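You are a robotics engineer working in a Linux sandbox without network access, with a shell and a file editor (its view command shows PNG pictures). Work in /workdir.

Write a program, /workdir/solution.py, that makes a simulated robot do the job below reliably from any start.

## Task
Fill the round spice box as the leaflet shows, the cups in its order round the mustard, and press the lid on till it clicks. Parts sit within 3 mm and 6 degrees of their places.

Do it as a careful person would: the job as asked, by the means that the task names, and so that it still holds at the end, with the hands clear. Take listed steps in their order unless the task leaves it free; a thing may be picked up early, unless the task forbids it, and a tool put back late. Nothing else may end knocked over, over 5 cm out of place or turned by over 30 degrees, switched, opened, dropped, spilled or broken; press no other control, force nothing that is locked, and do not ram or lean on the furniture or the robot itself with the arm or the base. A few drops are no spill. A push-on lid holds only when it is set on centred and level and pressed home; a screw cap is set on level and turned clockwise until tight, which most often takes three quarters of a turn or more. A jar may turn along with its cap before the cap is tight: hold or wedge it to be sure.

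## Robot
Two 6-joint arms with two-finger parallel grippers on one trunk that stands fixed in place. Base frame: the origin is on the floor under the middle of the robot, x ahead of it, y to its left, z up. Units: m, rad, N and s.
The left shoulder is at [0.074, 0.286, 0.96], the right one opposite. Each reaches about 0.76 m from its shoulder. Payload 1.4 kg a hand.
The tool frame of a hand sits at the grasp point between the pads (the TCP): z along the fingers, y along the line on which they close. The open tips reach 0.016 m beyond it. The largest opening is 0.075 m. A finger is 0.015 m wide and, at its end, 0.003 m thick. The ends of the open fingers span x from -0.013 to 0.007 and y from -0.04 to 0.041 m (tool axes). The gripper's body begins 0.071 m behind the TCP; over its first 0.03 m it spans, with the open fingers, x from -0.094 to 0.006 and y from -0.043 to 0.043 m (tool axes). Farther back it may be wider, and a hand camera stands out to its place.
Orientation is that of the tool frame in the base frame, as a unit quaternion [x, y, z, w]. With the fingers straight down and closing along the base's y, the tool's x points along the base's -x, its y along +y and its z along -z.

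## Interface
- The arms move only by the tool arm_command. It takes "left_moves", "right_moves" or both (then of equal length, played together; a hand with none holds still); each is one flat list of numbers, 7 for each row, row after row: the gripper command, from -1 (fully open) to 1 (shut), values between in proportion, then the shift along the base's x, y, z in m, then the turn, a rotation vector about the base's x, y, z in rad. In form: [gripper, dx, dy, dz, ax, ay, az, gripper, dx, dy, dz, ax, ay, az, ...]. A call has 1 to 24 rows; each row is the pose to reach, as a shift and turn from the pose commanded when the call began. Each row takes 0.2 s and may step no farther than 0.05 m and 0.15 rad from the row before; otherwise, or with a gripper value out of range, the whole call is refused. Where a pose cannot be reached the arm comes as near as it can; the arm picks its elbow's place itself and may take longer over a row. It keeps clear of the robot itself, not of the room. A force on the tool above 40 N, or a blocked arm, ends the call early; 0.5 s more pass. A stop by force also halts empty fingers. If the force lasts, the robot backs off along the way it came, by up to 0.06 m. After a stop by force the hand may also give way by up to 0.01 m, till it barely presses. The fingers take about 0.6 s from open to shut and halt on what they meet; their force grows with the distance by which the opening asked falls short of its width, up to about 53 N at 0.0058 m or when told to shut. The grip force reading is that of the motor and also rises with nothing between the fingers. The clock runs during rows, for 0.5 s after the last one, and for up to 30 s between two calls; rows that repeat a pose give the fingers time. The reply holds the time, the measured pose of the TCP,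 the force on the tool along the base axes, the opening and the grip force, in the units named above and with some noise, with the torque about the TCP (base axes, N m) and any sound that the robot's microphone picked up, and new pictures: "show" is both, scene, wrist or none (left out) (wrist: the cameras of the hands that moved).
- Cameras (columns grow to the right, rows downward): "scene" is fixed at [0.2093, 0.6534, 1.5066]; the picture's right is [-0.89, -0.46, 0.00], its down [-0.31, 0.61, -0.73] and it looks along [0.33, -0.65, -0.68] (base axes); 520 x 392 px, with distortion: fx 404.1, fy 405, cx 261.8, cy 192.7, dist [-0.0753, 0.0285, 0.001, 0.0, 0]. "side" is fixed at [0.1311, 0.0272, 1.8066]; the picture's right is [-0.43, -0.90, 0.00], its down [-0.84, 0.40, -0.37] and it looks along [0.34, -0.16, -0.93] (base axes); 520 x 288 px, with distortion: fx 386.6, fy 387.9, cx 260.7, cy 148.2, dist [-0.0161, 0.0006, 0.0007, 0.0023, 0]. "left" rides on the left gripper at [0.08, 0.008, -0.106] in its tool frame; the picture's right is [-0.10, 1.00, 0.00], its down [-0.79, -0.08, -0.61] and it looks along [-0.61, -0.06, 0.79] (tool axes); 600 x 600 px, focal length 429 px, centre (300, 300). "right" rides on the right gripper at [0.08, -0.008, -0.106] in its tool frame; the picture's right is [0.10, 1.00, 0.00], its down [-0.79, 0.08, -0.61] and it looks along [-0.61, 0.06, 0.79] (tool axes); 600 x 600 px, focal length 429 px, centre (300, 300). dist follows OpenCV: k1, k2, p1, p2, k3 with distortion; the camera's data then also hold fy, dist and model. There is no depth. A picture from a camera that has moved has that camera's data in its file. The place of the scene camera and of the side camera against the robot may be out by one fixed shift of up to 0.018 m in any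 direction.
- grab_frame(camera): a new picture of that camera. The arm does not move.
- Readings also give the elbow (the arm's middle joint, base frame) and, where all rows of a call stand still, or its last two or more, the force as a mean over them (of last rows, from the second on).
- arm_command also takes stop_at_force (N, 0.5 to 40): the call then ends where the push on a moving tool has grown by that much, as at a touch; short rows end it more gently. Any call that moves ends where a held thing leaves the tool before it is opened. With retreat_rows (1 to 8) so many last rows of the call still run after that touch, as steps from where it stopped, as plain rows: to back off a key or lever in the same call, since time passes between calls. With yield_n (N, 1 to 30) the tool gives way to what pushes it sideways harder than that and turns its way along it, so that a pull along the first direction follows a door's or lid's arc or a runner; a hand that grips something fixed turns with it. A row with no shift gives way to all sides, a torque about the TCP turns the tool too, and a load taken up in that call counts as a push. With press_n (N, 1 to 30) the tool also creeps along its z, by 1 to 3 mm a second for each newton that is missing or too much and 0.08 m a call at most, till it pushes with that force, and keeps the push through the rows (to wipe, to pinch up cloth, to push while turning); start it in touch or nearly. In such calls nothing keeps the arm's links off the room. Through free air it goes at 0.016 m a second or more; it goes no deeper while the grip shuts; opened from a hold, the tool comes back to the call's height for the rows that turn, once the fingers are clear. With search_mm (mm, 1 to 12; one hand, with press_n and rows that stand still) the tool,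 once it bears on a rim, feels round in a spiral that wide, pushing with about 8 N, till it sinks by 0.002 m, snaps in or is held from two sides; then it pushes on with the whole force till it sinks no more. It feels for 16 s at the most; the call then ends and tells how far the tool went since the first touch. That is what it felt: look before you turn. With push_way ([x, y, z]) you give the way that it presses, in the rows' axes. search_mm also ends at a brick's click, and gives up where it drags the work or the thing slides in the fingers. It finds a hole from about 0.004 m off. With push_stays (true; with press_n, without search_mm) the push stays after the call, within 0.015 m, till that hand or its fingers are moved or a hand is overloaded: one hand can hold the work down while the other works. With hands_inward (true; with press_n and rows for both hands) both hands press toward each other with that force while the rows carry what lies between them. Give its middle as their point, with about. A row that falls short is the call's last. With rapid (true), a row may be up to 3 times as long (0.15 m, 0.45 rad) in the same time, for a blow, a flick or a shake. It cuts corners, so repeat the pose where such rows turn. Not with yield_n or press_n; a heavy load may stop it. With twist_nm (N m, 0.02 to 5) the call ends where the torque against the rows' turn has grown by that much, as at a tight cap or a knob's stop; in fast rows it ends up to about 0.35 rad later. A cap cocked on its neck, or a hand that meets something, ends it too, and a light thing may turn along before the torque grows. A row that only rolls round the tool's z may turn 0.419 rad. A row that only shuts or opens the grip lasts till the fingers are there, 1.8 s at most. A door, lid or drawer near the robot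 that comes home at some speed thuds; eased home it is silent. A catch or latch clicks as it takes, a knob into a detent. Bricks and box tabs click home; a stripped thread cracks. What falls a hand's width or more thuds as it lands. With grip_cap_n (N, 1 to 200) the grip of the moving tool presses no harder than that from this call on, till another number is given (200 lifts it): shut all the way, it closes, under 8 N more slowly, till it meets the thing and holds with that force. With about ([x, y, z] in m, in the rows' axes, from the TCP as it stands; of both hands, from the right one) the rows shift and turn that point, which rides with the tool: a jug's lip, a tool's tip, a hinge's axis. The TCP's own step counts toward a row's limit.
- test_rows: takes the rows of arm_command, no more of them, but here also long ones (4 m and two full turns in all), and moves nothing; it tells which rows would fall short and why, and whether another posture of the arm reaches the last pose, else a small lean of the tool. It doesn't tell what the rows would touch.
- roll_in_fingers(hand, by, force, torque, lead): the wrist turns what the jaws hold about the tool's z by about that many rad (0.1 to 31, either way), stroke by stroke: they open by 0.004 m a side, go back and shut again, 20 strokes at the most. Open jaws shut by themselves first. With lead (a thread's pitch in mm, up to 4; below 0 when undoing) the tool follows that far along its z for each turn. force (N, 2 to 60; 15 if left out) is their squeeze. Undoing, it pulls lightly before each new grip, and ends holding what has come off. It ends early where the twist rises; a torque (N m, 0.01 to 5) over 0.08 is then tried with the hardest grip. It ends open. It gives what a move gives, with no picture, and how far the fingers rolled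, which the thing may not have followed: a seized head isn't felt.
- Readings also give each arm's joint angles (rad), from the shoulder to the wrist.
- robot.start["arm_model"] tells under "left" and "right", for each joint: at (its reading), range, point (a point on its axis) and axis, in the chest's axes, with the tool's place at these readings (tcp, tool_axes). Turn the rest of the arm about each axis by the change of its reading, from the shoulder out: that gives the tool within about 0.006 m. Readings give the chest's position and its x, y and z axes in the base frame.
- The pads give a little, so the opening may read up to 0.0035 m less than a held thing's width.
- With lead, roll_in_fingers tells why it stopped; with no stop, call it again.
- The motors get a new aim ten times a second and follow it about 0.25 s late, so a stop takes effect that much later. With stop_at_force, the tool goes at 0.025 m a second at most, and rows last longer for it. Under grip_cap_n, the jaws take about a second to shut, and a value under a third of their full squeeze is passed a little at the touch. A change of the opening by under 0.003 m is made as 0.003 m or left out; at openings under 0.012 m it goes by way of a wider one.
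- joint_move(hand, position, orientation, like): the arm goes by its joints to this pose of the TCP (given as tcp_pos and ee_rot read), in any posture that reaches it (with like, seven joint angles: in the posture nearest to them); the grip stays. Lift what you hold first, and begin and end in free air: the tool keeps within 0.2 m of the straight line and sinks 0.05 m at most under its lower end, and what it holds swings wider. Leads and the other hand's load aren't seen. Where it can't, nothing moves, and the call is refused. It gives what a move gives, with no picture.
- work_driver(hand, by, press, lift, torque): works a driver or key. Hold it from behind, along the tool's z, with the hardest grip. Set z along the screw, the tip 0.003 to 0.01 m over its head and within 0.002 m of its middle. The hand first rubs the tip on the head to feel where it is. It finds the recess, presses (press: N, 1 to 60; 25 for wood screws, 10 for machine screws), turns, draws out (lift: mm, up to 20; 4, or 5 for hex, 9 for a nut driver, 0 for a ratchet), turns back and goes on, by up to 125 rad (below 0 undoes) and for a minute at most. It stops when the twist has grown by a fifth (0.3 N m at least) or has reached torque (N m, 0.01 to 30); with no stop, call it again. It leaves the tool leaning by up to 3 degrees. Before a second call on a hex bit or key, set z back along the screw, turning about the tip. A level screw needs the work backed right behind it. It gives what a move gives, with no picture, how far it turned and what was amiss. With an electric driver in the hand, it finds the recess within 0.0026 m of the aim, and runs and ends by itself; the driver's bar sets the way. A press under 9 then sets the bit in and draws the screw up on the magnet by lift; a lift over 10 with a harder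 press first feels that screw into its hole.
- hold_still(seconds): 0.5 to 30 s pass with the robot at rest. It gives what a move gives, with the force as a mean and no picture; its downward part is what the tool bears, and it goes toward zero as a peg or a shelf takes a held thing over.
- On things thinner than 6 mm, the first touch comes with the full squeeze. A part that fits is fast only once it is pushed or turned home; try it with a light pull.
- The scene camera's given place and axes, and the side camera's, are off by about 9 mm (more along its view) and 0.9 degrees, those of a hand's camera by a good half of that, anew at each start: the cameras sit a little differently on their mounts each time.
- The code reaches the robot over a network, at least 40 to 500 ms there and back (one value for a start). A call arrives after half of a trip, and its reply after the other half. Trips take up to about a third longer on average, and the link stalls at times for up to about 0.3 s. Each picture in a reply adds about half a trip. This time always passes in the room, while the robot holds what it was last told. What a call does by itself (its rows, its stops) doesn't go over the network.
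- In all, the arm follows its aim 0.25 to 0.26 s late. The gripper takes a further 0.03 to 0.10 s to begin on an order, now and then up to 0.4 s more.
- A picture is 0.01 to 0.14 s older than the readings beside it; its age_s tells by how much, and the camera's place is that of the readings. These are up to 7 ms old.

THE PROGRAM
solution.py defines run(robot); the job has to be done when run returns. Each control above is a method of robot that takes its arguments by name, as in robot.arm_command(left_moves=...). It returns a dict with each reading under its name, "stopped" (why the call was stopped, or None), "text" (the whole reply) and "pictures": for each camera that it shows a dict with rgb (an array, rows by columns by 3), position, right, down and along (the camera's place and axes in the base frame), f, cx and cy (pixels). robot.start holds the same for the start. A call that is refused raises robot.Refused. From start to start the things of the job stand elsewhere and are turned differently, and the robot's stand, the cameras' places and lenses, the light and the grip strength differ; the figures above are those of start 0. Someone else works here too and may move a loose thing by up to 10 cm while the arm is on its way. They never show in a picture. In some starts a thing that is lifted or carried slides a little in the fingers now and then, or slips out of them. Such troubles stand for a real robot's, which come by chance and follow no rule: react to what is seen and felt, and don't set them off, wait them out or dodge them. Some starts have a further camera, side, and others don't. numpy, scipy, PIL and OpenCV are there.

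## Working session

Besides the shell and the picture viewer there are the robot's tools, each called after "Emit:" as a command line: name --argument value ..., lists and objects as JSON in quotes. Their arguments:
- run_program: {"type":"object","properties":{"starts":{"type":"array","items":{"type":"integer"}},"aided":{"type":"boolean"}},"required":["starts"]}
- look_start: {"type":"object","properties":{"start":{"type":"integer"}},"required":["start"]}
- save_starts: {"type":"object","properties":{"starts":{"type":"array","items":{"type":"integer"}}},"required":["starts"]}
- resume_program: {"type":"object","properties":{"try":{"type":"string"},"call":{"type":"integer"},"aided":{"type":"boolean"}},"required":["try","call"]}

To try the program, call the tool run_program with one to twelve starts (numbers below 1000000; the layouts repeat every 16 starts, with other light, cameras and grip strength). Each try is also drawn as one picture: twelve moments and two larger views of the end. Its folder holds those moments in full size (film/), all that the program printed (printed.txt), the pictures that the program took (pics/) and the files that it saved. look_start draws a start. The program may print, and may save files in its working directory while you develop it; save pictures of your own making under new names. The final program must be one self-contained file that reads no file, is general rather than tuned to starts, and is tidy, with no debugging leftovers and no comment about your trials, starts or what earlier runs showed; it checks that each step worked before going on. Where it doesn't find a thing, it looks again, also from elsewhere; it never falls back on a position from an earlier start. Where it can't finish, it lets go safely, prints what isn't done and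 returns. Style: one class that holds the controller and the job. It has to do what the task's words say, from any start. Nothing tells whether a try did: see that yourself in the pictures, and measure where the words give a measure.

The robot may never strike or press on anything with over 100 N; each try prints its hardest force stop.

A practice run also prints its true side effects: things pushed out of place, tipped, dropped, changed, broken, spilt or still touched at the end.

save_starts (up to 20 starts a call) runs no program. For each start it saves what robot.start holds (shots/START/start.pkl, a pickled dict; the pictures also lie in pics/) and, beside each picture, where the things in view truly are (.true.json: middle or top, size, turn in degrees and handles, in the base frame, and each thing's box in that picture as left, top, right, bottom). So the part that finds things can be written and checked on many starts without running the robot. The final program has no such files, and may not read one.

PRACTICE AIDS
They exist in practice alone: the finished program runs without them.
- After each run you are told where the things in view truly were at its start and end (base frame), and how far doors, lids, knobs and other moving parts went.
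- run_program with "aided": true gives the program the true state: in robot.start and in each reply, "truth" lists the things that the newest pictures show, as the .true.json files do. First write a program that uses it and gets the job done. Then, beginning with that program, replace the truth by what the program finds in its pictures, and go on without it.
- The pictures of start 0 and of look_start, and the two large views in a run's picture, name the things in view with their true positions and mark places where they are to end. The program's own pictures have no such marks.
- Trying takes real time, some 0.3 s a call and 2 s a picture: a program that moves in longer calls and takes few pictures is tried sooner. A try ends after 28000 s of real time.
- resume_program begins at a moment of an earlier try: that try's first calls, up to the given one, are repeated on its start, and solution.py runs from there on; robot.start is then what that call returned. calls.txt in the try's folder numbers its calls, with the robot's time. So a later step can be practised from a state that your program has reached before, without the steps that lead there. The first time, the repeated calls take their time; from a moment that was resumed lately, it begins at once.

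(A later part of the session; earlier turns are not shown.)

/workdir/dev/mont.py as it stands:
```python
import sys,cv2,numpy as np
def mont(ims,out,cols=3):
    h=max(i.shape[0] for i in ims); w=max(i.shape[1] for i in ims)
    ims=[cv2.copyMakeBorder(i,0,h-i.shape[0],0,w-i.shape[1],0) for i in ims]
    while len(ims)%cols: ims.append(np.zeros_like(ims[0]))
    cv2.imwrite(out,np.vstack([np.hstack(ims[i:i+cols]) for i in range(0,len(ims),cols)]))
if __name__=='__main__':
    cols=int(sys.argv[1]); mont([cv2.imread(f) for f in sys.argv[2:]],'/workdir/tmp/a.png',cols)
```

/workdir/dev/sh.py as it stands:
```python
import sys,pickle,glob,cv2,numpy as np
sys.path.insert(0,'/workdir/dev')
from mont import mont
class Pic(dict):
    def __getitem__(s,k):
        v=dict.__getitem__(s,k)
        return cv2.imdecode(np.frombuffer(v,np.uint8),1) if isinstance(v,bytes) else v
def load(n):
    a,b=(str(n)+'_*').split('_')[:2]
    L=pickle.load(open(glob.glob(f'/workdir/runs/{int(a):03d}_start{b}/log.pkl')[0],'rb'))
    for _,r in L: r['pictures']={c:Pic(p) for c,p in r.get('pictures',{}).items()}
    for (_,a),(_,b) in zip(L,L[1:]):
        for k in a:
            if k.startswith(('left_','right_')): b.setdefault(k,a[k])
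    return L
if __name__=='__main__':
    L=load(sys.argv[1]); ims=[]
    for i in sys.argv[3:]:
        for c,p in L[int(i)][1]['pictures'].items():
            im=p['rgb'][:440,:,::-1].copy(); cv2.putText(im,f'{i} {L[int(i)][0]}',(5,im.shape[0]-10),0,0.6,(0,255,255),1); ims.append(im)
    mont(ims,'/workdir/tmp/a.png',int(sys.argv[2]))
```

```bash
cd /workdir; cat src/b2_shapes.py src/b3_cal.py src/b4_plan.py
```

```text
def finger_corners(opening, side, corners=FINGER_OUTLINE):
    return (corners + Y * opening / 2) * (1, side, 1)


def fingers_shape(opening):
    return lambda eye: np.vstack([lines(finger_corners(opening, side)) for side in (1, -1)])


def cup_shape(eye):
    """A cup's rim: bright on the near side, while the far side may mirror something dark."""
    rim = np.vstack([circle(CUP_RADIUS, 0, BRIGHTER), circle(CUP_INSIDE, 0, DARKER)])
    rim[rim[:, :3] @ eye < 0, 6] = EITHER
    return rim


def whole_cup_shape(eye):
    sides = bearing(eye) + np.array([1, -1]) * np.arccos(min(CUP_BODY / norm(eye[:2]), 1))
    return np.vstack([cup_shape(eye), facing(circle(CUP_BODY, -0.0335), eye, 0.35),
                      *(lines([side - 0.005 * Z, side - 0.033 * Z]) for side in CUP_BODY * toward(sides))])


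def box_wall(eye):
    return np.vstack([facing(circle(0.0835, -0.0135), eye, -0.05), facing(circle(0.0785, -0.0135), eye),
                      facing(circle(0.0785, -0.0455), eye)])


def at_rim(points, eye):
    """Where the lines of sight to these points cross the plane of the rim."""
    return points - (eye - points) * points[:, 2:] / (eye[2] - points[:, 2:])


def box_shape(eye, cups=()):
    """The open box, with as much of the cups at these poses as shows over its rim."""
    inside = np.vstack([moved(cup_shape(eye), pose) for pose in cups] + [np.zeros((0, 7))])
    return np.vstack([box_wall(eye), circle(BOX_INSIDE, 0, DARKER), circle(BOX_RADIUS, -0.0002),
                      inside[norm(at_rim(inside[:, :3], eye), axis=1) < BOX_INSIDE - 0.001]])


def plate_shape(eye):
    slot = lines([(SLOT_RADIUS + 0.0115 * x, 0.0385 * y, -0.0022) for x, y in SQUARE], 0.003)
    ribs = np.vstack([moved(slot, turn(Z * angle * DEG)) for angle in SLOTS.values()])
    return np.vstack([circle(PLATE_RADIUS), circle(0.0718), circle(0.008, 0.013),
                      rounded(ribs, eye, 0.0012), rounded(ribs, eye, -0.0012)])


def lid_shape(eye):
    return np.vstack([circle(0.083, 0.0322), facing(circle(0.0798, 0.036), eye, -0.3),
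                      facing(circle(LID_RADIUS, 0.0005), eye), circle(0.0128, 0.0553),
                      facing(circle(0.0128, 0.046), eye), facing(circle(0.0103, 0.0584), eye)])


def stick_shape(eye):
    end = apply(turn(Y * np.pi / 2), circle(0.0066, 0.0326)[:, :3])
    return contour(np.r_[end, end * (-1, 1, 1)], eye, WARMER)


def spoon_shape(eye, contrast=EITHER):
    corners = np.array(list(product((-0.0324, 0.0155), (-0.0029, 0.0029), (-0.0026, 0.0026))))
    rounding = 0.0015 * toward(np.arange(12) * 30 * DEG)[:, :2] @ np.linalg.svd(eye[None])[2][1:]
    handle = contour((corners[:, None] + rounding).reshape(-1, 3), eye, contrast)
    bowl = np.vstack([circle(0.0091, 0.0047), circle(0.0075, 0.0047)[::2]])
    return np.vstack([handle[handle[:, 0] < 0.013], moved(bowl, shift(0.025 * X))])


def posts(outline, radius):
    return np.c_[outline[:, :3], np.full(len(outline), radius)]


def kind_of(shape, **figures):
    """What the job has to know about a kind of part, in the part's own axes.

    Finding it: shape; colour and period (the turn after which it looks the same) unless it is round;
    support (the least that a true fit has). Its bulk: posts (x, y, top, radius) down to bottom.
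    Holding it: hold (the height of the fingers' ends), width, force and openings (the last one to let go);
    headings and offsets of the hand on it, leans while taking it, spins that leave it the same.
    Setting it down: heights over its place at which it is lined up.
    """
    usual = dict(whole=shape, doubt=LOOSE, colour=None, period=1, support=0.55, headings=(0,), offsets=(0,), tilts=range(5, 36, 5),
                 leans=(0,), spins=(0,))
    return SimpleNamespace(shape=shape, **{**usual, **figures})


BOX = kind_of(box_shape, posts=posts(circle(0.079), 0.003), bottom=-BOX_HEIGHT)
CUP = kind_of(cup_shape, whole=whole_cup_shape, support=0.5, posts=np.array([(0, 0, 0, CUP_RADIUS)]), bottom=-CUP_HEIGHT,
              hold=-0.0135, width=0.048, force=20, openings=(0.07, 0.06, 0.0515), offsets=(-0.0025, 0, 0.0025),
              spins=np.arange(0, 360, 7.5), heights=(0.051, 0.026, 0.008))
PLATE = kind_of(plate_shape, colour=BRASS, period=120, support=0.58, bottom=-0.0085,
                posts=np.r_[posts(circle(0.0755), 0.004), [(0, 0, PLATE_FLOOR, 0.075), (0, 0, 0.013, 0.01)]],
                hold=0.0005, width=0.02, force=35, openings=(0.034,), headings=range(0, 360, 10),
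                heights=(0.018, 0.009, 0.0))
SPOON = kind_of(spoon_shape, whole=lambda eye: spoon_shape(eye, WARMER), colour=BRASS, period=360, support=0.75, bottom=-0.004,
                posts=np.r_[posts(lines([(-0.032, 0, 0.004), (0.02, 0, 0.004)]), 0.0045), [(0.025, 0, 0.0045, 0.009)]],
                hold=-0.002, width=0.009, force=12, openings=(0.021, 0.0135), headings=(0, 180),
                offsets=(-0.006,), tilts=range(-25, 36, 5), leans=range(-30, 31, 5), heights=(0.02, 0.008))
STICK = kind_of(stick_shape, doubt=LYING, colour=CINNAMON, period=180, support=0.58, bottom=-0.0065,
                posts=posts(lines([(-0.03, 0, 0.007), (0.03, 0, 0.007)]), 0.007),
                hold=-0.0025, width=0.013, force=12, openings=(0.03, 0.024, 0.0175), spins=(0, 180),
                tilts=range(-25, 36, 5), leans=range(-30, 31, 5), heights=(0.02, 0.008))
LID = kind_of(lid_shape, posts=np.array([(0, 0, 0.037, LID_RADIUS), (0, 0, 0.058, 0.013)]), bottom=0.0,
              hold=0.0425, width=0.026, force=45, openings=(0.05, 0.04), spins=range(0, 360, 10),
              heights=(0.036, 0.019, 0.012))
KINDS = {"box": BOX, **dict.fromkeys(CUPS, CUP), "plate": PLATE, "spoon": SPOON,
         **dict.fromkeys(STICKS, STICK), "lid": LID}

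# Each part's place: spoon and sticks in the plate's axes, all else in those of the box.
SLOTS = {"spoon": 0, STICKS[0]: 120, STICKS[1]: 240}
PLACES = {"mustard": shift(-0.008 * Z),
          **{name: shift(RING_RADIUS * toward(-60 * DEG * (k + 1)) - 0.008 * Z) for k, name in enumerate(RING)},
          "plate": shift(0.0025 * Z),
          **{name: turn(Z * angle * DEG) @ shift((SLOT_RADIUS, 0, PLATE_FLOOR - KINDS[name].bottom))
             @ turn(Z * 90 * DEG) for name, angle in SLOTS.items()},
          "lid": shift(-0.0135 * Z)}


def carrier(name):
    return "plate" if name in SLOTS else "box"


def facing_like(kind, pose, angle):
    """Of the poses in which a part looks the same as in this one, that whose x is nearest to a bearing."""
    wanted = angle - bearing(pose[:3, 0])
    return pose @ turn(Z * (wanted - wrapped(wanted, kind.period * DEG)))


def view_middle(view, height):
    """The point at this height that the free part of the picture shows in its middle."""
    eye, ray = origin(view.pose), view.pose[:3, :3] @ SIGHT
    return eye + ray * (height - eye[2]) / ray[2]


def spot_shape(view, kind, height):
    """Guesses at the poses of things of this kind at this height."""
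    middle = view_middle(view, height)
    spots = middle + grid(0.26, 0.0014 if kind.colour else 0.002)
    spots = spots[np.all(abs(project(view, spots) - view.centre) < view.centre, 1)]
    if kind.colour:
        pixels = project(view, spots)
        colours = -np.diff(np.log(lookup(cv2.blur(view.rgb, (5, 5)), pixels) + 5) - view.steel)
        spots = spots[np.argsort(norm(colours - kind.colour, axis=1) - lookup(view.clear, pixels))[:1200]]
    turns = [turn(Z * angle * DEG) for angle in range(0, kind.period, 4)]
    scores = np.array([match(view, kind.shape, placed(turned, middle), spots - middle) for turned in turns])
    guesses = []
    for _ in range(6):
        turned, spot = np.unravel_index(scores.argmax(), scores.shape)
        guesses.append(placed(turns[turned], spots[spot]))
        scores[:, norm(spots - spots[spot], axis=1) < 0.012] = 0
    return guesses


def spot_cups(view, height):
    """Guesses at the poses of cups: bright rings near this height, the plainest first."""
    eye = origin(view.pose)
    line = np.arange(-300, 301) * 0.001
    plane = view_middle(view, height) + np.stack(np.meshgrid(line, line, 0), -1)[:, :, 0]
    pixels = project(view, plane)
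    bright = np.log(sample(view.tone, pixels)[..., 0] + 20)
    ridge = np.tanh((bright - cv2.GaussianBlur(bright, (0, 0), 3)) / 0.05) * lookup(view.clear, pixels)
    scales = np.exp(np.linspace(-0.24, 0.24, 13))
    distance = np.hypot(*np.mgrid[-32:33, -32:33])
    rings = [np.exp(-(distance - 500 * (CUP_RADIUS + CUP_INSIDE) * scale) ** 2) for scale in scales]
    scores = np.array([cv2.filter2D(ridge, -1, ring / ring.sum()) for ring in rings])
    best = scores.max(0)
    spots = np.argwhere((best > 0.5) & (best == cv2.dilate(best, np.ones((41, 41)))))
    return [shift(eye + (plane[row, column] - eye) / scales[scores[:, row, column].argmax()])
            for row, column in sorted(spots, key=lambda spot: -best[tuple(spot)])]


def colour_at(view, points):
    """The logarithm of the typical colour at these points."""
    pixels = project(view, points)
    pixels = pixels[lookup(view.clear, pixels) >= lookup(view.clear, pixels).max()]
    return np.log(np.median(lookup(view.rgb, pixels), 0) + 5)


def has_colour(view, kind, pose):
    """Whether the thing at this pose has, on top of its middle, the colour of this kind."""
    colour = -np.diff(colour_at(view, apply(pose, grid(0.002, 0.001, kind.posts[:, 2].max()))) - view.steel)
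    return kind.colour in (None, min((BRASS, CINNAMON), key=lambda known: norm(colour - known)))


def rim_colour(view, pose):
    return colour_at(view, apply(pose, circle(0.022)[:, :3]))


def spice_in(view, pose):
    """The name of the spice in the cup at this pose."""
    spice = grid(0.016, 0.002, (-CUP_HEIGHT / 2,))
    spice = spice[np.argsort(norm(at_rim(spice, apply(inv(pose), origin(view.pose))), axis=1))[:50]]
    red, green, blue = colour_at(view, apply(pose, spice)) - rim_colour(view, pose)
    return min(CUPS, key=lambda name: norm(np.subtract((red, red - green, green - blue), COLOURS[name]) * (0.2, 2, 1)))


def posts_at(kind, pose):
    return np.c_[apply(pose, kind.posts[:, :3]), kind.posts[:, 3]]


def bulk(kind, pose):
    """Points that enclose a part."""
    tops = (kind.posts[:, None, :3] + kind.posts[:, None, 3:] * toward(np.arange(24) * 15 * DEG)).reshape(-1, 3)
    return apply(pose, np.r_[tops, tops * (1, 1, 0) + kind.bottom * Z])


def overlap(kind, first, second):
    """Whether two things of a kind would stand in each other's way at these poses."""
    one, other = posts_at(kind, first), posts_at(kind, second)
    return np.any(norm(one[:, None, :2] - other[:, :2], axis=-1) < other[:, 3])


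def spot(view, kind, height, expected=()):
    """The poses of all things of a kind that the view shows near this height, the plainest first."""
    guesses = [levelled(pose) for pose in expected]
    guesses += spot_cups(view, height) if kind is CUP else spot_shape(view, kind, height)
    fits = [fit(view, kind.shape, guess, kind.doubt) for guess in guesses]
    poses = []
    for found in sorted(fits, key=lambda found: -found.support):
        plain = found.support > kind.support and found.seen > 0.75 and has_colour(view, kind, found.pose)
        resting = kind is CUP or abs(found.pose[2, 3] - height) < 0.016
        if plain and resting and not any(overlap(kind, found.pose, pose) for pose in poses):
            poses.append(found.pose)
    return poses


def solve_calibration(arm, sightings):
    """Set the arm's joint errors and camera mount so that all sightings of a cup agree, at one height.

    A sighting is a cup's name, the joint angles as read, and the cup's place in the camera's axes.
    Gives the height of the cups' rims, and the typical disagreement that is left.
    """
    cups = np.array([CUPS.index(name) for name, _, _ in sightings])
    postures, posture_of = np.unique([joints for _, joints, _ in sightings], axis=0, return_inverse=True)
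    local = np.array([point for _, _, point in sightings])
    mount, arm.middle = arm.mount, postures.mean(0)
    doubt = np.r_[0.001, [2 * DEG] * 5, 0.01, 0.015, 0.015, 0.04, 0.015, 0.005, [0.7 * DEG] * 3]

    def places(figures):
        arm.offsets, arm.gains, arm.mount = figures[:6], figures[6:12], turn(figures[12:15]) @ mount
        cameras = np.array([true_tool(arm, joints) @ arm.mount for joints in postures])[posture_of.ravel()]
        rays = np.einsum("nij,nj->ni", cameras[:, :3, :3], local)
        return cameras[:, :3, 3] + rays, unit(rays)

    def errors(figures):
        points, rays = places(figures)
        apart = points - np.c_[figures[16:].reshape(-1, 2)[cups], np.full(len(cups), figures[15])]
        return np.c_[np.cross(apart, rays), np.sum(apart * rays, 1) / 5]

    first = places(np.zeros(15))[0]
    spots = [np.median(first[cups == cup, :2], 0) if cup in cups else (0, 0) for cup in range(len(CUPS))]
    figures = np.r_[np.zeros(15), np.median(first[:, 2]), np.ravel(spots)]
    for scale in (8, 2):
        figures = least_squares(lambda trial: np.r_[errors(trial).ravel() / 0.0005, trial[:15] / doubt],
                                figures, loss="cauchy", f_scale=scale, x_scale=0.01, max_nfev=60).x
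    return figures[15], np.median(norm(errors(figures), axis=1))


def solve_mount(arm, views):
    """Set the camera's place on the hand from where these views show the wide open fingers."""
    views = [make_view(view.picture, arm.mount) for view in views]
    shape = fingers_shape(WIDE_OPEN)
    shifts = grid(0.024, 0.001, np.arange(-7, 8) * 0.003) @ arm.mount[:3, :3].T
    guess = shift(shifts[sum(match(view, shape, np.eye(4), shifts) for view in views[::2]).argmax()])
    astray = [origin(refine(view, shape, guess, guess, [0.003] * 3 + [0.0001] * 3 + [1]).pose) for view in views]
    arm.mount = shift(-np.median(astray, 0)) @ arm.mount


def hand_points(opening):
    """Points on the fingers, the camera and the gripper's body, in tool axes."""
    z = np.array([0.016, 0.0138, 0.01, 0.006, 0.001, -0.006, -0.016, -0.035])[:, None, None]
    x = 0.0065 - np.linspace(0, 1, 4)[:, None] * np.where(z > 0.015, 0.002, 0.0115 + 0.766 * (0.0138 - z))
    y = opening / 2 + np.arange(2) * (0.0028 + 0.207 * (0.016 - z))
    finger = np.stack(np.broadcast_arrays(x, y, z), -1).reshape(-1, 3)
    half = np.r_[finger, [(0.1, 0.025, -0.085), (-0.094, 0.05, -0.06)]]
    return np.r_[half, half * (1, -1, 1)]


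def clearance(points, obstacles):
    """How near the points come to a table of posts."""
    apart = points[:, None] - obstacles[:, :3]
    return np.maximum(np.hypot(apart[..., 0], apart[..., 1]) - obstacles[:, 3], apart[..., 2]).min()


def best_stance(arm, kind, pose, grasp, obstacles, leans, openings):
    """The best way to have the hand round a part at this pose: its merit, the part's spin, lean and opening."""
    floor = (*origin(pose) + kind.bottom * Z, 1.0)
    obstacles = np.r_[obstacles[norm(obstacles[:, :2] - pose[:2, 3], axis=1) < obstacles[:, 3] + 0.07], [floor]]
    hands = [(opening, hand_points(opening)) for opening in openings]
    stances = []
    for spin, lean in product(kind.spins, leans):
        tool = pose @ turn(Z * spin * DEG) @ turn(X * lean * DEG) @ grasp
        strain = max(0.006 - leeway(arm, tool), 0) + 0.0002 * readings_for(arm, tool)[5] ** 2 + 0.00002 * abs(lean)
        for opening, points in hands:
            room = min(clearance(apply(tool, points), obstacles), 0.003) if strain < 0.02 else -1
            stances.append((room + 0.1 * opening - strain, turn(Z * spin * DEG), turn(X * lean * DEG), opening))
    return max(stances, key=lambda stance: stance[0])


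def plan_transfer(arm, kind, source, place, obstacles):
    """How to hold a part so that the arm reaches, and the fingers have room, at its source and its place."""
    plans = []
    for heading, offset, tilt in product(kind.headings, kind.offsets, kind.tilts):
        hand = hand_down(heading * DEG, tilt * DEG) @ shift(-PAD)
        grasp = shift((offset, 0, kind.hold - apply(hand, FINGER_OUTLINE)[:, 2].min())) @ hand
        taking, spin, lean, opening = best_stance(arm, kind, source, grasp, obstacles, kind.leans, kind.openings)
        setting, last_spin, _, _ = best_stance(arm, kind, place, grasp, obstacles, (0,), kind.openings[-1:])
        plans.append(SimpleNamespace(merit=taking + setting - 0.001 * np.tan((tilt + 37) * DEG) - 0.1 * abs(offset), opening=opening,
                                     take=spin @ lean @ grasp, held=inv(last_spin @ grasp)))
    return max(plans, key=lambda plan: plan.merit)
```

```bash
cd /workdir; cat dev/dbg.py dev/rec.py dev/res.py dev/q.sh dev/ed.py dev/cupstat.py dev/truth.py; ls runs | tail -20; ls dev
```

```text
# ---- development only ----
OUT = open('dbg.txt', 'w') if 'REPLAY' not in globals() else sys.stdout
FITS = []
_fit = fit
def fit(*a, **k):
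    f = _fit(*a, **k); FITS.append(f); return f
def mm(v, k=1000): return '[' + ' '.join('%.1f' % (a * k) for a in v) + ']'
def d6(e): return mm(e[:3]) + mm(e[3:], 1 / DEG)
TN = {'box': ('round', .024), 'plate': ('inner', -.002), 'lid': ('spice box lid', -.029), 'spoon': ('little', 0), **{n: (n, .018) for n in CUPS}}
class Dbg(SpiceBoxJob):
    def say(s, *a): print(len(s.robot.log) - 1, *a, file=OUT, flush=True)
    def true(s, n):
        T = s.robot.log[-1][1].get('truth', [])
        key, dz = TN.get(n, ('cinnamon', 0))
        c = [(np.array(t['centre']) + dz * Z, t) for t in T if t['name'].startswith(key)]
        return min(c, key=lambda c: norm(c[0] - origin(s.poses[n]))) if c and n in s.poses else (None, None)
    def rel(s, n):
        (a, t), (b, _) = s.true(n), s.true(carrier(n))
        if a is None or b is None: return ''
        return 'est-true %s yaw %.1f tilt %s' % (mm(origin(s.poses[n] - s.poses[carrier(n)]) - (a - b)), wrapped(bearing(s.poses[n][:3, 0]) - t['yaw'] * DEG, np.pi / 6) / DEG * (KINDS[n].period > 1), t['tilt'])
    def send(s, arm, changes, **o):
        ok = super().send(arm, changes, **o); r = s.reading
        extra = [l for l in r['text'].split('\n') if not l.startswith(('time', 'left_', 'right_', 'chest', 'left joints', 'right joints', 'stops so', 'stopped in'))]
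        if not ok or extra: s.say('!!', r['stopped'], extra, 'F', r[arm.hand + '_contact_force'], 'op', s.opening(arm))
        return ok
    def set_fingers(s, arm, opening, *a):
        super().set_fingers(arm, opening, *a); s.say('fingers', opening, s.opening(arm), s.reading[arm.hand + '_gripper_force'])
    def calibrate(s, arm):
        z = super().calibrate(arm); s.say('cal', arm.hand, '%.4f' % z, mm(arm.offsets, 1 / DEG), mm(arm.gains), mm(origin(arm.mount))); return z
    def notice(s, view, name, *a, **k):
        n = len(FITS); seen = super().notice(view, name, *a, **k)
        s.say('notice', name, len(seen), name in seen, ' '.join('%.2f' % a for a in sorted((f.support for f in FITS[n:] if f.seen > .75), reverse=True)[:7]) if name not in CUPS else ''); return seen
    def track(s, view, name, shape, *a, **k):
        before = s.poses[name]; ok = super().track(view, name, shape, *a, **k); f = FITS[-1]
        s.line = getattr(s, 'line', '') + ' %s %.2f/%.2f %s' % (name[:5], f.support, f.seen, d6(difference(f.pose, before)))
        s.robot.log[-1][1].setdefault('marks', []).append(trace(view, shape, f.pose)[1][lookup(view.clear, trace(view, shape, f.pose)[1]) > 0])
        if not ok: s.say('LOST', s.line); s.line = ''
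        return ok
    def steer(s, arm, goal, heights, measure, *a, **k):
        def m():
            s.line = ''; g = measure()
            if g is not None: s.say('  at', d6(difference(s.tool(arm), g)), s.line, s.rel(arm.load.name) if arm.load else '', 'Fz %.0f' % s.reading[arm.hand + '_contact_force'][2])
            return g
        ok = super().steer(arm, goal, heights, m, *a, **k)
        if not ok: s.say('STEER FAILED')
        return ok
    def sight(s, arm, resting=False):
        if not resting: return super().sight(arm)
        s.line = ''; h = s.tool(arm) @ arm.load.held; g = super().sight(arm, True)
        if g is not None: s.say('  TOUCH', d6(difference(s.tool(arm), g)), 'held', d6(difference(s.tool(arm) @ arm.load.held, h)), s.line, s.rel(arm.load.name), 'Fz %.0f' % s.reading[arm.hand + '_contact_force'][2])
        return g
    def travel(s, arm, goal):
        if 'pick' in [f.name for f in traceback.extract_stack()[-2:]]: s.say('  plan op', arm.opening, 'tilt %.0f lean %.0f' % (np.arcsin(-goal[2, 0]) / DEG, np.arcsin(goal[2, 1]) / DEG), 'leeway %.1f' % (1000 * leeway(arm, goal)))
        return super().travel(arm, goal)
    def pick(s, arm, name):
        s.say('PICK', name, 'try', s.tries[name], mm(origin(s.poses[name])), 't', s.reading['time']); return super().pick(arm, name)
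    def inspect(s, names, *a, **k):
        r = super().inspect(names, *a, **k); s.keep()
        for n in names:
            if n in s.packed: s.say('  packed', n, s.in_place(n), d6(difference(facing_like(KINDS[n], s.packed[n], bearing(PLACES[n][:3, 0])), PLACES[n])), s.rel(n))
        return r
    def pack(s, arm, names):
        s.say('PACK', names)
        s.keep(); return super().pack(arm, names)
    def keep(s): s.robot.log[-1][1]['state'] = pickle.dumps({k: v for k, v in vars(s).items() if k not in ('robot', 'reading', 'fill')})
def run(robot):
    R = Recorder(robot); t0 = time.time(); j = Dbg(R)
    try:
        if 'STATE' in globals():
            vars(j).update(pickle.loads(STATE)); j.fill = lambda: RESUME(j)
        j.run()
    finally:
        j.say('END real %.0f s, sim %.0f s' % (time.time() - t0, j.reading['time']), {k: v for k, v in j.tries.items() if v != 1})
        if 'REPLAY' not in globals(): R.save()


import pickle, time, traceback
class Recorder:
    def __init__(s, robot):
        for h in ('left','right'):
            if h not in robot.start['pictures']: robot.start['pictures'][h]=robot.grab_frame(camera=h)['pictures'][h]
        s._r=robot; s.start=robot.start; s.Refused=robot.Refused; s.log=[]; s.tag=''; s.T={}; s.extra=None; s._rec('start',{},robot.start)
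    def _rec(s,name,kw,r):
        d=dict(r); d['call']=(name,kw); d['extra']=s.extra
        d['pictures']={c:{**p,'rgb':cv2.imencode('.png',np.asarray(p['rgb']),[cv2.IMWRITE_PNG_COMPRESSION,1])[1].tobytes()} for c,p in r.get('pictures',{}).items()}
        tag=s.tag or '/'.join(f.name for f in traceback.extract_stack()[-9:-3] if f.name not in('run','main','<module>','f'))
        s.log.append((tag,d))
        st=[t for t in r.get('truth',[]) if t['name']=='cinnamon stick']
        for t in r.get('truth',[]): s.T[t['name']]=t
        if len(st)==2: s.T['s0'],s.T['s1']=st
    def c(s,n): return np.array([t for k,t in s.T.items() if k.startswith(n)][0]['centre'])
    def __getattr__(s,name):
        def f(**kw):
            r=getattr(s._r,name)(**kw); s._rec(name,kw,r); return r
        return f
    def save(s): pickle.dump(s.log,open('log.pkl','wb'))
"""python3 dev/res.py RUN K 'code' : build a debug solution that resumes with the K-th saved state of RUN"""
import sys,subprocess; sys.path.insert(0,'/workdir/dev')
from sh import *
L=load(sys.argv[1]); I=[i for i,(_,r) in enumerate(L) if 'state' in r]; i=int(sys.argv[2]); print(I); assert i in I
open('/workdir/tmp/resume.py','w').write('STATE=%r\ndef RESUME(self):\n%s\n'%(L[i][1]['state'],'\n'.join('    '+l for l in sys.argv[3].split('\n'))))
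subprocess.run(['/workdir/dev/build.sh','dbg','tmp/resume.py'])
#!/bin/bash
# dev/q.sh RUN FROM TO [short]: lines of dbg.txt
awk -v a=$2 -v b=$3 '$1>=a && $1<=b' /workdir/runs/*$1*/dbg.txt | if [ -n "$4" ]; then sed -E 's/( [0-9.]+\/[0-9.]+) \[[^]]*\]\[[^]]*\]/\1/g; s/\]\[[^]]*\]/]/; s/ yaw -?0.0//; s/ +/ /g; s/est-true/e/'; else cat; fi | cut -c1-210
import glob
def sub(a,b,n=1):
    hits=[f for f in glob.glob('/workdir/src/*.py')+['/workdir/dev/dbg.py'] if a in open(f).read()]
    assert len(hits)==1 or (hits and n==0),(a,hits)
    for f in hits:
        s=open(f).read(); assert n==0 or s.count(a)==n,(a,s.count(a)); open(f,'w').write(s.replace(a,b))
def between(a,b,new):
    hits=[f for f in glob.glob('/workdir/src/*.py') if a in open(f).read()]
    assert len(hits)==1,(a,hits)
    s=open(hits[0]).read(); i=s.index(a); j=s.index(b,i+1) if b else len(s); open(hits[0],'w').write(s[:i]+new+s[j:])
"""python3 dev/cupstat.py RUN... : how cups truly move during each placing"""
exec(open('/workdir/dev/dv.py').read())
for run in sys.argv[1:]:
    L=load(run); T={}; last=None; print('==',run)
    for i,(tag,r) in enumerate(L):
        old=dict(T)
        for t in r.get('truth',[]):
            for n in CUPS+('round',):
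                if t['name'].startswith(n): T[n]=np.array(t['centre'])*1000
        mv=[(n,T[n]-old[n]) for n in old if norm((T[n]-old[n])[:2])>1.2 and T[n][2]<765 and old[n][2]<765 and 'round' in T and norm((T[n]-T['round'])[:2])<70]
        if mv and i>60: print(i,'/'.join(tag.split('/')[-4:])[:30],' '.join('%s(%d,%d)'%(n[:4],d[0],d[1]) for n,d in mv))
"""python3 dev/truth.py RUN FROM TO name... : true poses whenever they change"""
import sys; sys.path.insert(0,'/workdir/dev')
from sh import *
L=load(sys.argv[1]); old=None
for i in range(int(sys.argv[2]),min(int(sys.argv[3]),len(L))):
    tag,r=L[i]; s=' '.join('%s %s y%d t%d'%(n,(np.array(t['centre'])*1000).round().astype(int),t['yaw'],t['tilt']) for n in sys.argv[4:] for t in r.get('truth',[]) if t['name'].startswith(n))
    if s and s!=old: print(i,'/'.join(x for x in tag.split('/') if x not in('send','<genexpr>'))[-22:],s); old=s
011_start2
012_start2
013_start2
014_start2
015_start2
016_start2
017_start2
018_start2
019_start2
020_start2
021_start2
022_start2
023_start2
024_start2
025_start2
025_start3
025_start4
025_start5
026_start2
026_start5
bars.py
base.py
build.sh
crop.py
cupstat.py
dbg.py
dv.py
e1.py
e2.py
e3.py
e4.py
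e5.py
e5b.py
e6.py
e7.py
e8.py
e9.py
ed.py
kin.py
mont.py
plantest.py
q.sh
rec.py
replay.py
res.py
sh.py
show.py
truth.py
vis0.py
```

```bash
cd /workdir; cat dev/dv.py dev/sh.py | head -60; cat > tmp/t1.py <<'E'
exec(open('/workdir/dev/dv.py').read())
for run in ('25_2','25_3','25_4','25_5'):
    L=load(run)
    print(run,[(i,r.get('heard')) for i,(t,r) in enumerate(L) if r.get('heard')])
    if run=='25_3':
        I=[i for i,(t,r) in enumerate(L) if 'press_n' in r['call'][1]][:3]
        for i in range(I[0]-2,I[-1]+7):
            r=L[i][1]
            if 'left_tcp_pos' in r:
                m=r['call'][1].get('left_moves')
                print(i,L[i][0][-25:],r['time'],r['left_tcp_pos'],r['left_contact_force'],r['stopped'],m and np.round(m[-6:-3],3))
        print(L[I[0]][1]['text'][-420:])
E
python3 tmp/t1.py
```

```text
import sys; sys.path.insert(0,'/workdir/dev')
from sh import *
for f in sorted(glob.glob('/workdir/src/*.py')): exec(compile(open(f).read(),f,'exec'))
np.set_printoptions(precision=2,suppress=True,linewidth=170)
def draw(view,items,k=1,gamma=0.7):
    im=cv2.resize((255*(view.rgb[:,:,::-1]/255)**gamma).astype(np.uint8),None,fx=k,fy=k,interpolation=cv2.INTER_CUBIC)
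    for shape,pose in items:
        _,px,_,_=trace(view,shape,pose)
        for u,s in zip(px,lookup(view.clear,px)):
            if s: cv2.circle(im,tuple(int(a) for a in ((u+0.5)*k-0.5)*16),16,(0,0,255),-1,cv2.LINE_AA,4)
    return im
def onz(view,u,z):
    d=view.pose[:3,:3]@np.r_[(np.array(u)-view.centre)/view.focal,1]; c=origin(view.pose); return c+d*(z-c[2])/d[2]
def raw(r,h): return make_view(r['pictures'][h],read_camera(r['pictures'][h]))
def tr(r,n): return [t for t in r['truth'] if t['name'].startswith(n)]
def refine_all(views,poses,mk,par,free,doubt,it=6):
    """joint fit of shape parameters over several views"""
    par=np.array(par,float); poses=list(poses)
    for i in range(it):
        reach=4 if i<2 else 2; D=[]
        for v,p in zip(views,poses):
            _,px,n,c=trace(v,mk(par),p); g,w=nearest_edges(v,px,n,c,reach); D.append((px+n*g[:,None],n,w,apply(inv(p),origin(v.pose))))
        def f(x):
            q=par.copy(); q[free]+=x[:len(free)]; out=[x[:len(free)]*100]
            for j,(v,p,(u,n,w,eye)) in enumerate(zip(views,poses,D)):
                d=x[len(free)+6*j:][:6]; P=apply(nudged(p,d),mk(q)(eye)[:,:3]); out+=[w*((project(v,P)-u)*n).sum(1),d/np.array(doubt)]
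            return np.concatenate(out)
        s=least_squares(f,np.zeros(len(free)+6*len(views)),loss='cauchy',f_scale=0.7,x_scale=1e-3); par[free]+=s.x[:len(free)]
        poses=[nudged(p,s.x[len(free)+6*j:][:6]) for j,p in enumerate(poses)]
    return par,poses
def P(r,h):
    T=shift(r[h+'_tcp_pos']); T[:3,:3]=Rotation.from_quat(r[h+'_ee_rot']).as_matrix(); return T
def mask(v,T,op):
    for side in (1,-1): v=without(v,apply(T,finger_corners(op,side,np.r_[FINGER_OUTLINE,FINGER_ROOT])),False)
    v.clear[440:]=0
    return v
SURV=['9_100']+['10_%d'%s for s in (101,102,103,105,107,109,110)]
def finger_mount(rs,h,mount):
    V=[make_view(r['pictures'][h],mount) for r in rs]; fs=fingers_shape(0.075)
    sh=grid(0.02,0.001,np.arange(-0.018,0.0181,0.003))@mount[:3,:3].T
    g=shift(sh[sum(match(v,fs,np.eye(4),sh) for v in V[:3]).argmax()])
    F=np.array([origin(fit(v,fs,g,[.003]*3+[.0001]*3).pose) for v in V])
    return shift(-np.median(F,0))@mount,F
def cview(arm,r):
    h=arm.hand; T=true_tool(arm,joints_for(arm,read_tool(r,h))[0])
    v=mask(make_view(r['pictures'][h],T@arm.mount),T,r[h+'_opening']); v.tool=T; return v
def calib(L,h,idx):
    arm=read_arm(L[0][1],h); rs=[L[i][1] for i in idx]; arm.mount=finger_mount(rs,h,placed(arm.mount,np.array([.08,.008 if h=='left' else -.008,-.106])))[0]; S=[]; TR=[]
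    for r in rs:
        v=cview(arm,r)
        for g in spot_cups(v,0.78):
            f=fit(v,cup_shape,g,[.01,.01,.01,.05,.05,.001])
            if f.support>0.5 and f.seen>0.8:
                n=spice_in(v,f.pose); S.append((n,joints_for(arm,read_tool(r,h))[0],origin(inv(v.pose)@f.pose))); TR.append(np.array(tr(r,n)[0]['centre'])+0.018*Z)
    z,e=solve_calibration(arm,S)
    Pts=np.array([apply(true_tool(arm,q)@arm.mount,p) for _,q,p in S])
    f=least_squares(lambda f:(apply(shift(f[:3])@turn(Z*f[3]),Pts)-TR).ravel(),np.zeros(4),loss='soft_l1',f_scale=5e-4).x
    arm.stand=shift(f[:3])@turn(Z*f[3]); print(len(S),'res %.2f'%(e*1000),arm.offsets/DEG,arm.gains*1000)
    return arm
def arms(): return pickle.load(open('/workdir/tmp/arms.pkl','rb'))
25_2 [(863, 'snap')]
25_3 []
709 steer/move/<genexpr>/send 1415.0 [0.4166, 0.0693, 0.8401] [0.4, 0.4, -1.0] None [-0. -0. -0.]Traceback (most recent call last):
  File "/workdir/tmp/t1.py", line 11, in <module>
    print(i,L[i][0][-25:],r['time'],r['left_tcp_pos'],r['left_contact_force'],r['stopped'],m and np.round(m[-6:-3],3))
                          ~^^^^^^^^
KeyError: 'time'
```

```bash
cd /workdir; sed -i "s/if 'left_tcp_pos' in r:/if 'time' in r:/" tmp/t1.py; python3 tmp/t1.py
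```

```text
25_2 [(863, 'snap')]
25_3 []
709 steer/move/<genexpr>/send 1415.0 [0.4166, 0.0693, 0.8401] [0.4, 0.4, -1.0] None [-0. -0. -0.]
711 /pack/pack/press_lid/send 1433.7 [0.4176, 0.0701, 0.8262] [-2.5, 1.5, 8.1] None [0. 0. 0.]
712 /pack/pack/press_lid/send 1450.5 [0.4176, 0.0696, 0.826] [-2.1, 0.6, 8.3] None [0. 0. 0.]
713 /pack/pack/press_lid/send 1467.4 [0.4162, 0.0673, 0.826] [-0.6, -0.4, 9.0] None [0. 0. 0.]
714 _fingers/set_fingers/send 1468.3 [0.4168, 0.0684, 0.8261] [-2.3, 1.5, 8.1] None [ 0. -0.  0.]
715 _fingers/set_fingers/send 1470.0 [0.4149, 0.0681, 0.8244] [-1.8, 0.6, 7.2] None [0. 0. 0.]
716 /rise/move/<genexpr>/send 1472.0 [0.402, 0.0758, 0.8686] [0.2, 0.1, -0.5] None [ 0.   -0.    0.07]
717 /rise/move/<genexpr>/send 1473.3 [0.3912, 0.0822, 0.8717] [-0.4, 0.6, 0.4] None [-0.01  0.01  0.  ]
718 ravel/move/<genexpr>/send 1476.8 [0.3524, 0.3109, 0.9199] [-0.5, -1.0, -0.6] None [-0.04  0.23  0.05]
: [-0.01, -0.01, -0.02]
right_opening: 0.075
right_gripper_force: 0.1
right_joint angles: [0.529, 0.195, 0.0, 1.904, 0.588, 1.206, -0.658]
right_elbow: [0.121, -0.264, 1.219]
left joints allow a turn about the tool's z of: [2.094, -2.094]
the left tool went since the first touch: [0.0003, -0.0006, -0.0019]
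chest position: [-0.0001, 0.0001, 0.9599]
chest axes: [[1.0, 0.0, 0.0001], [0.0, 1.0, 0.0], [-0.0001, 0.0, 1.0]]
25_4 [(520, 'snap')]
25_5 [(667, 'snap')]
```

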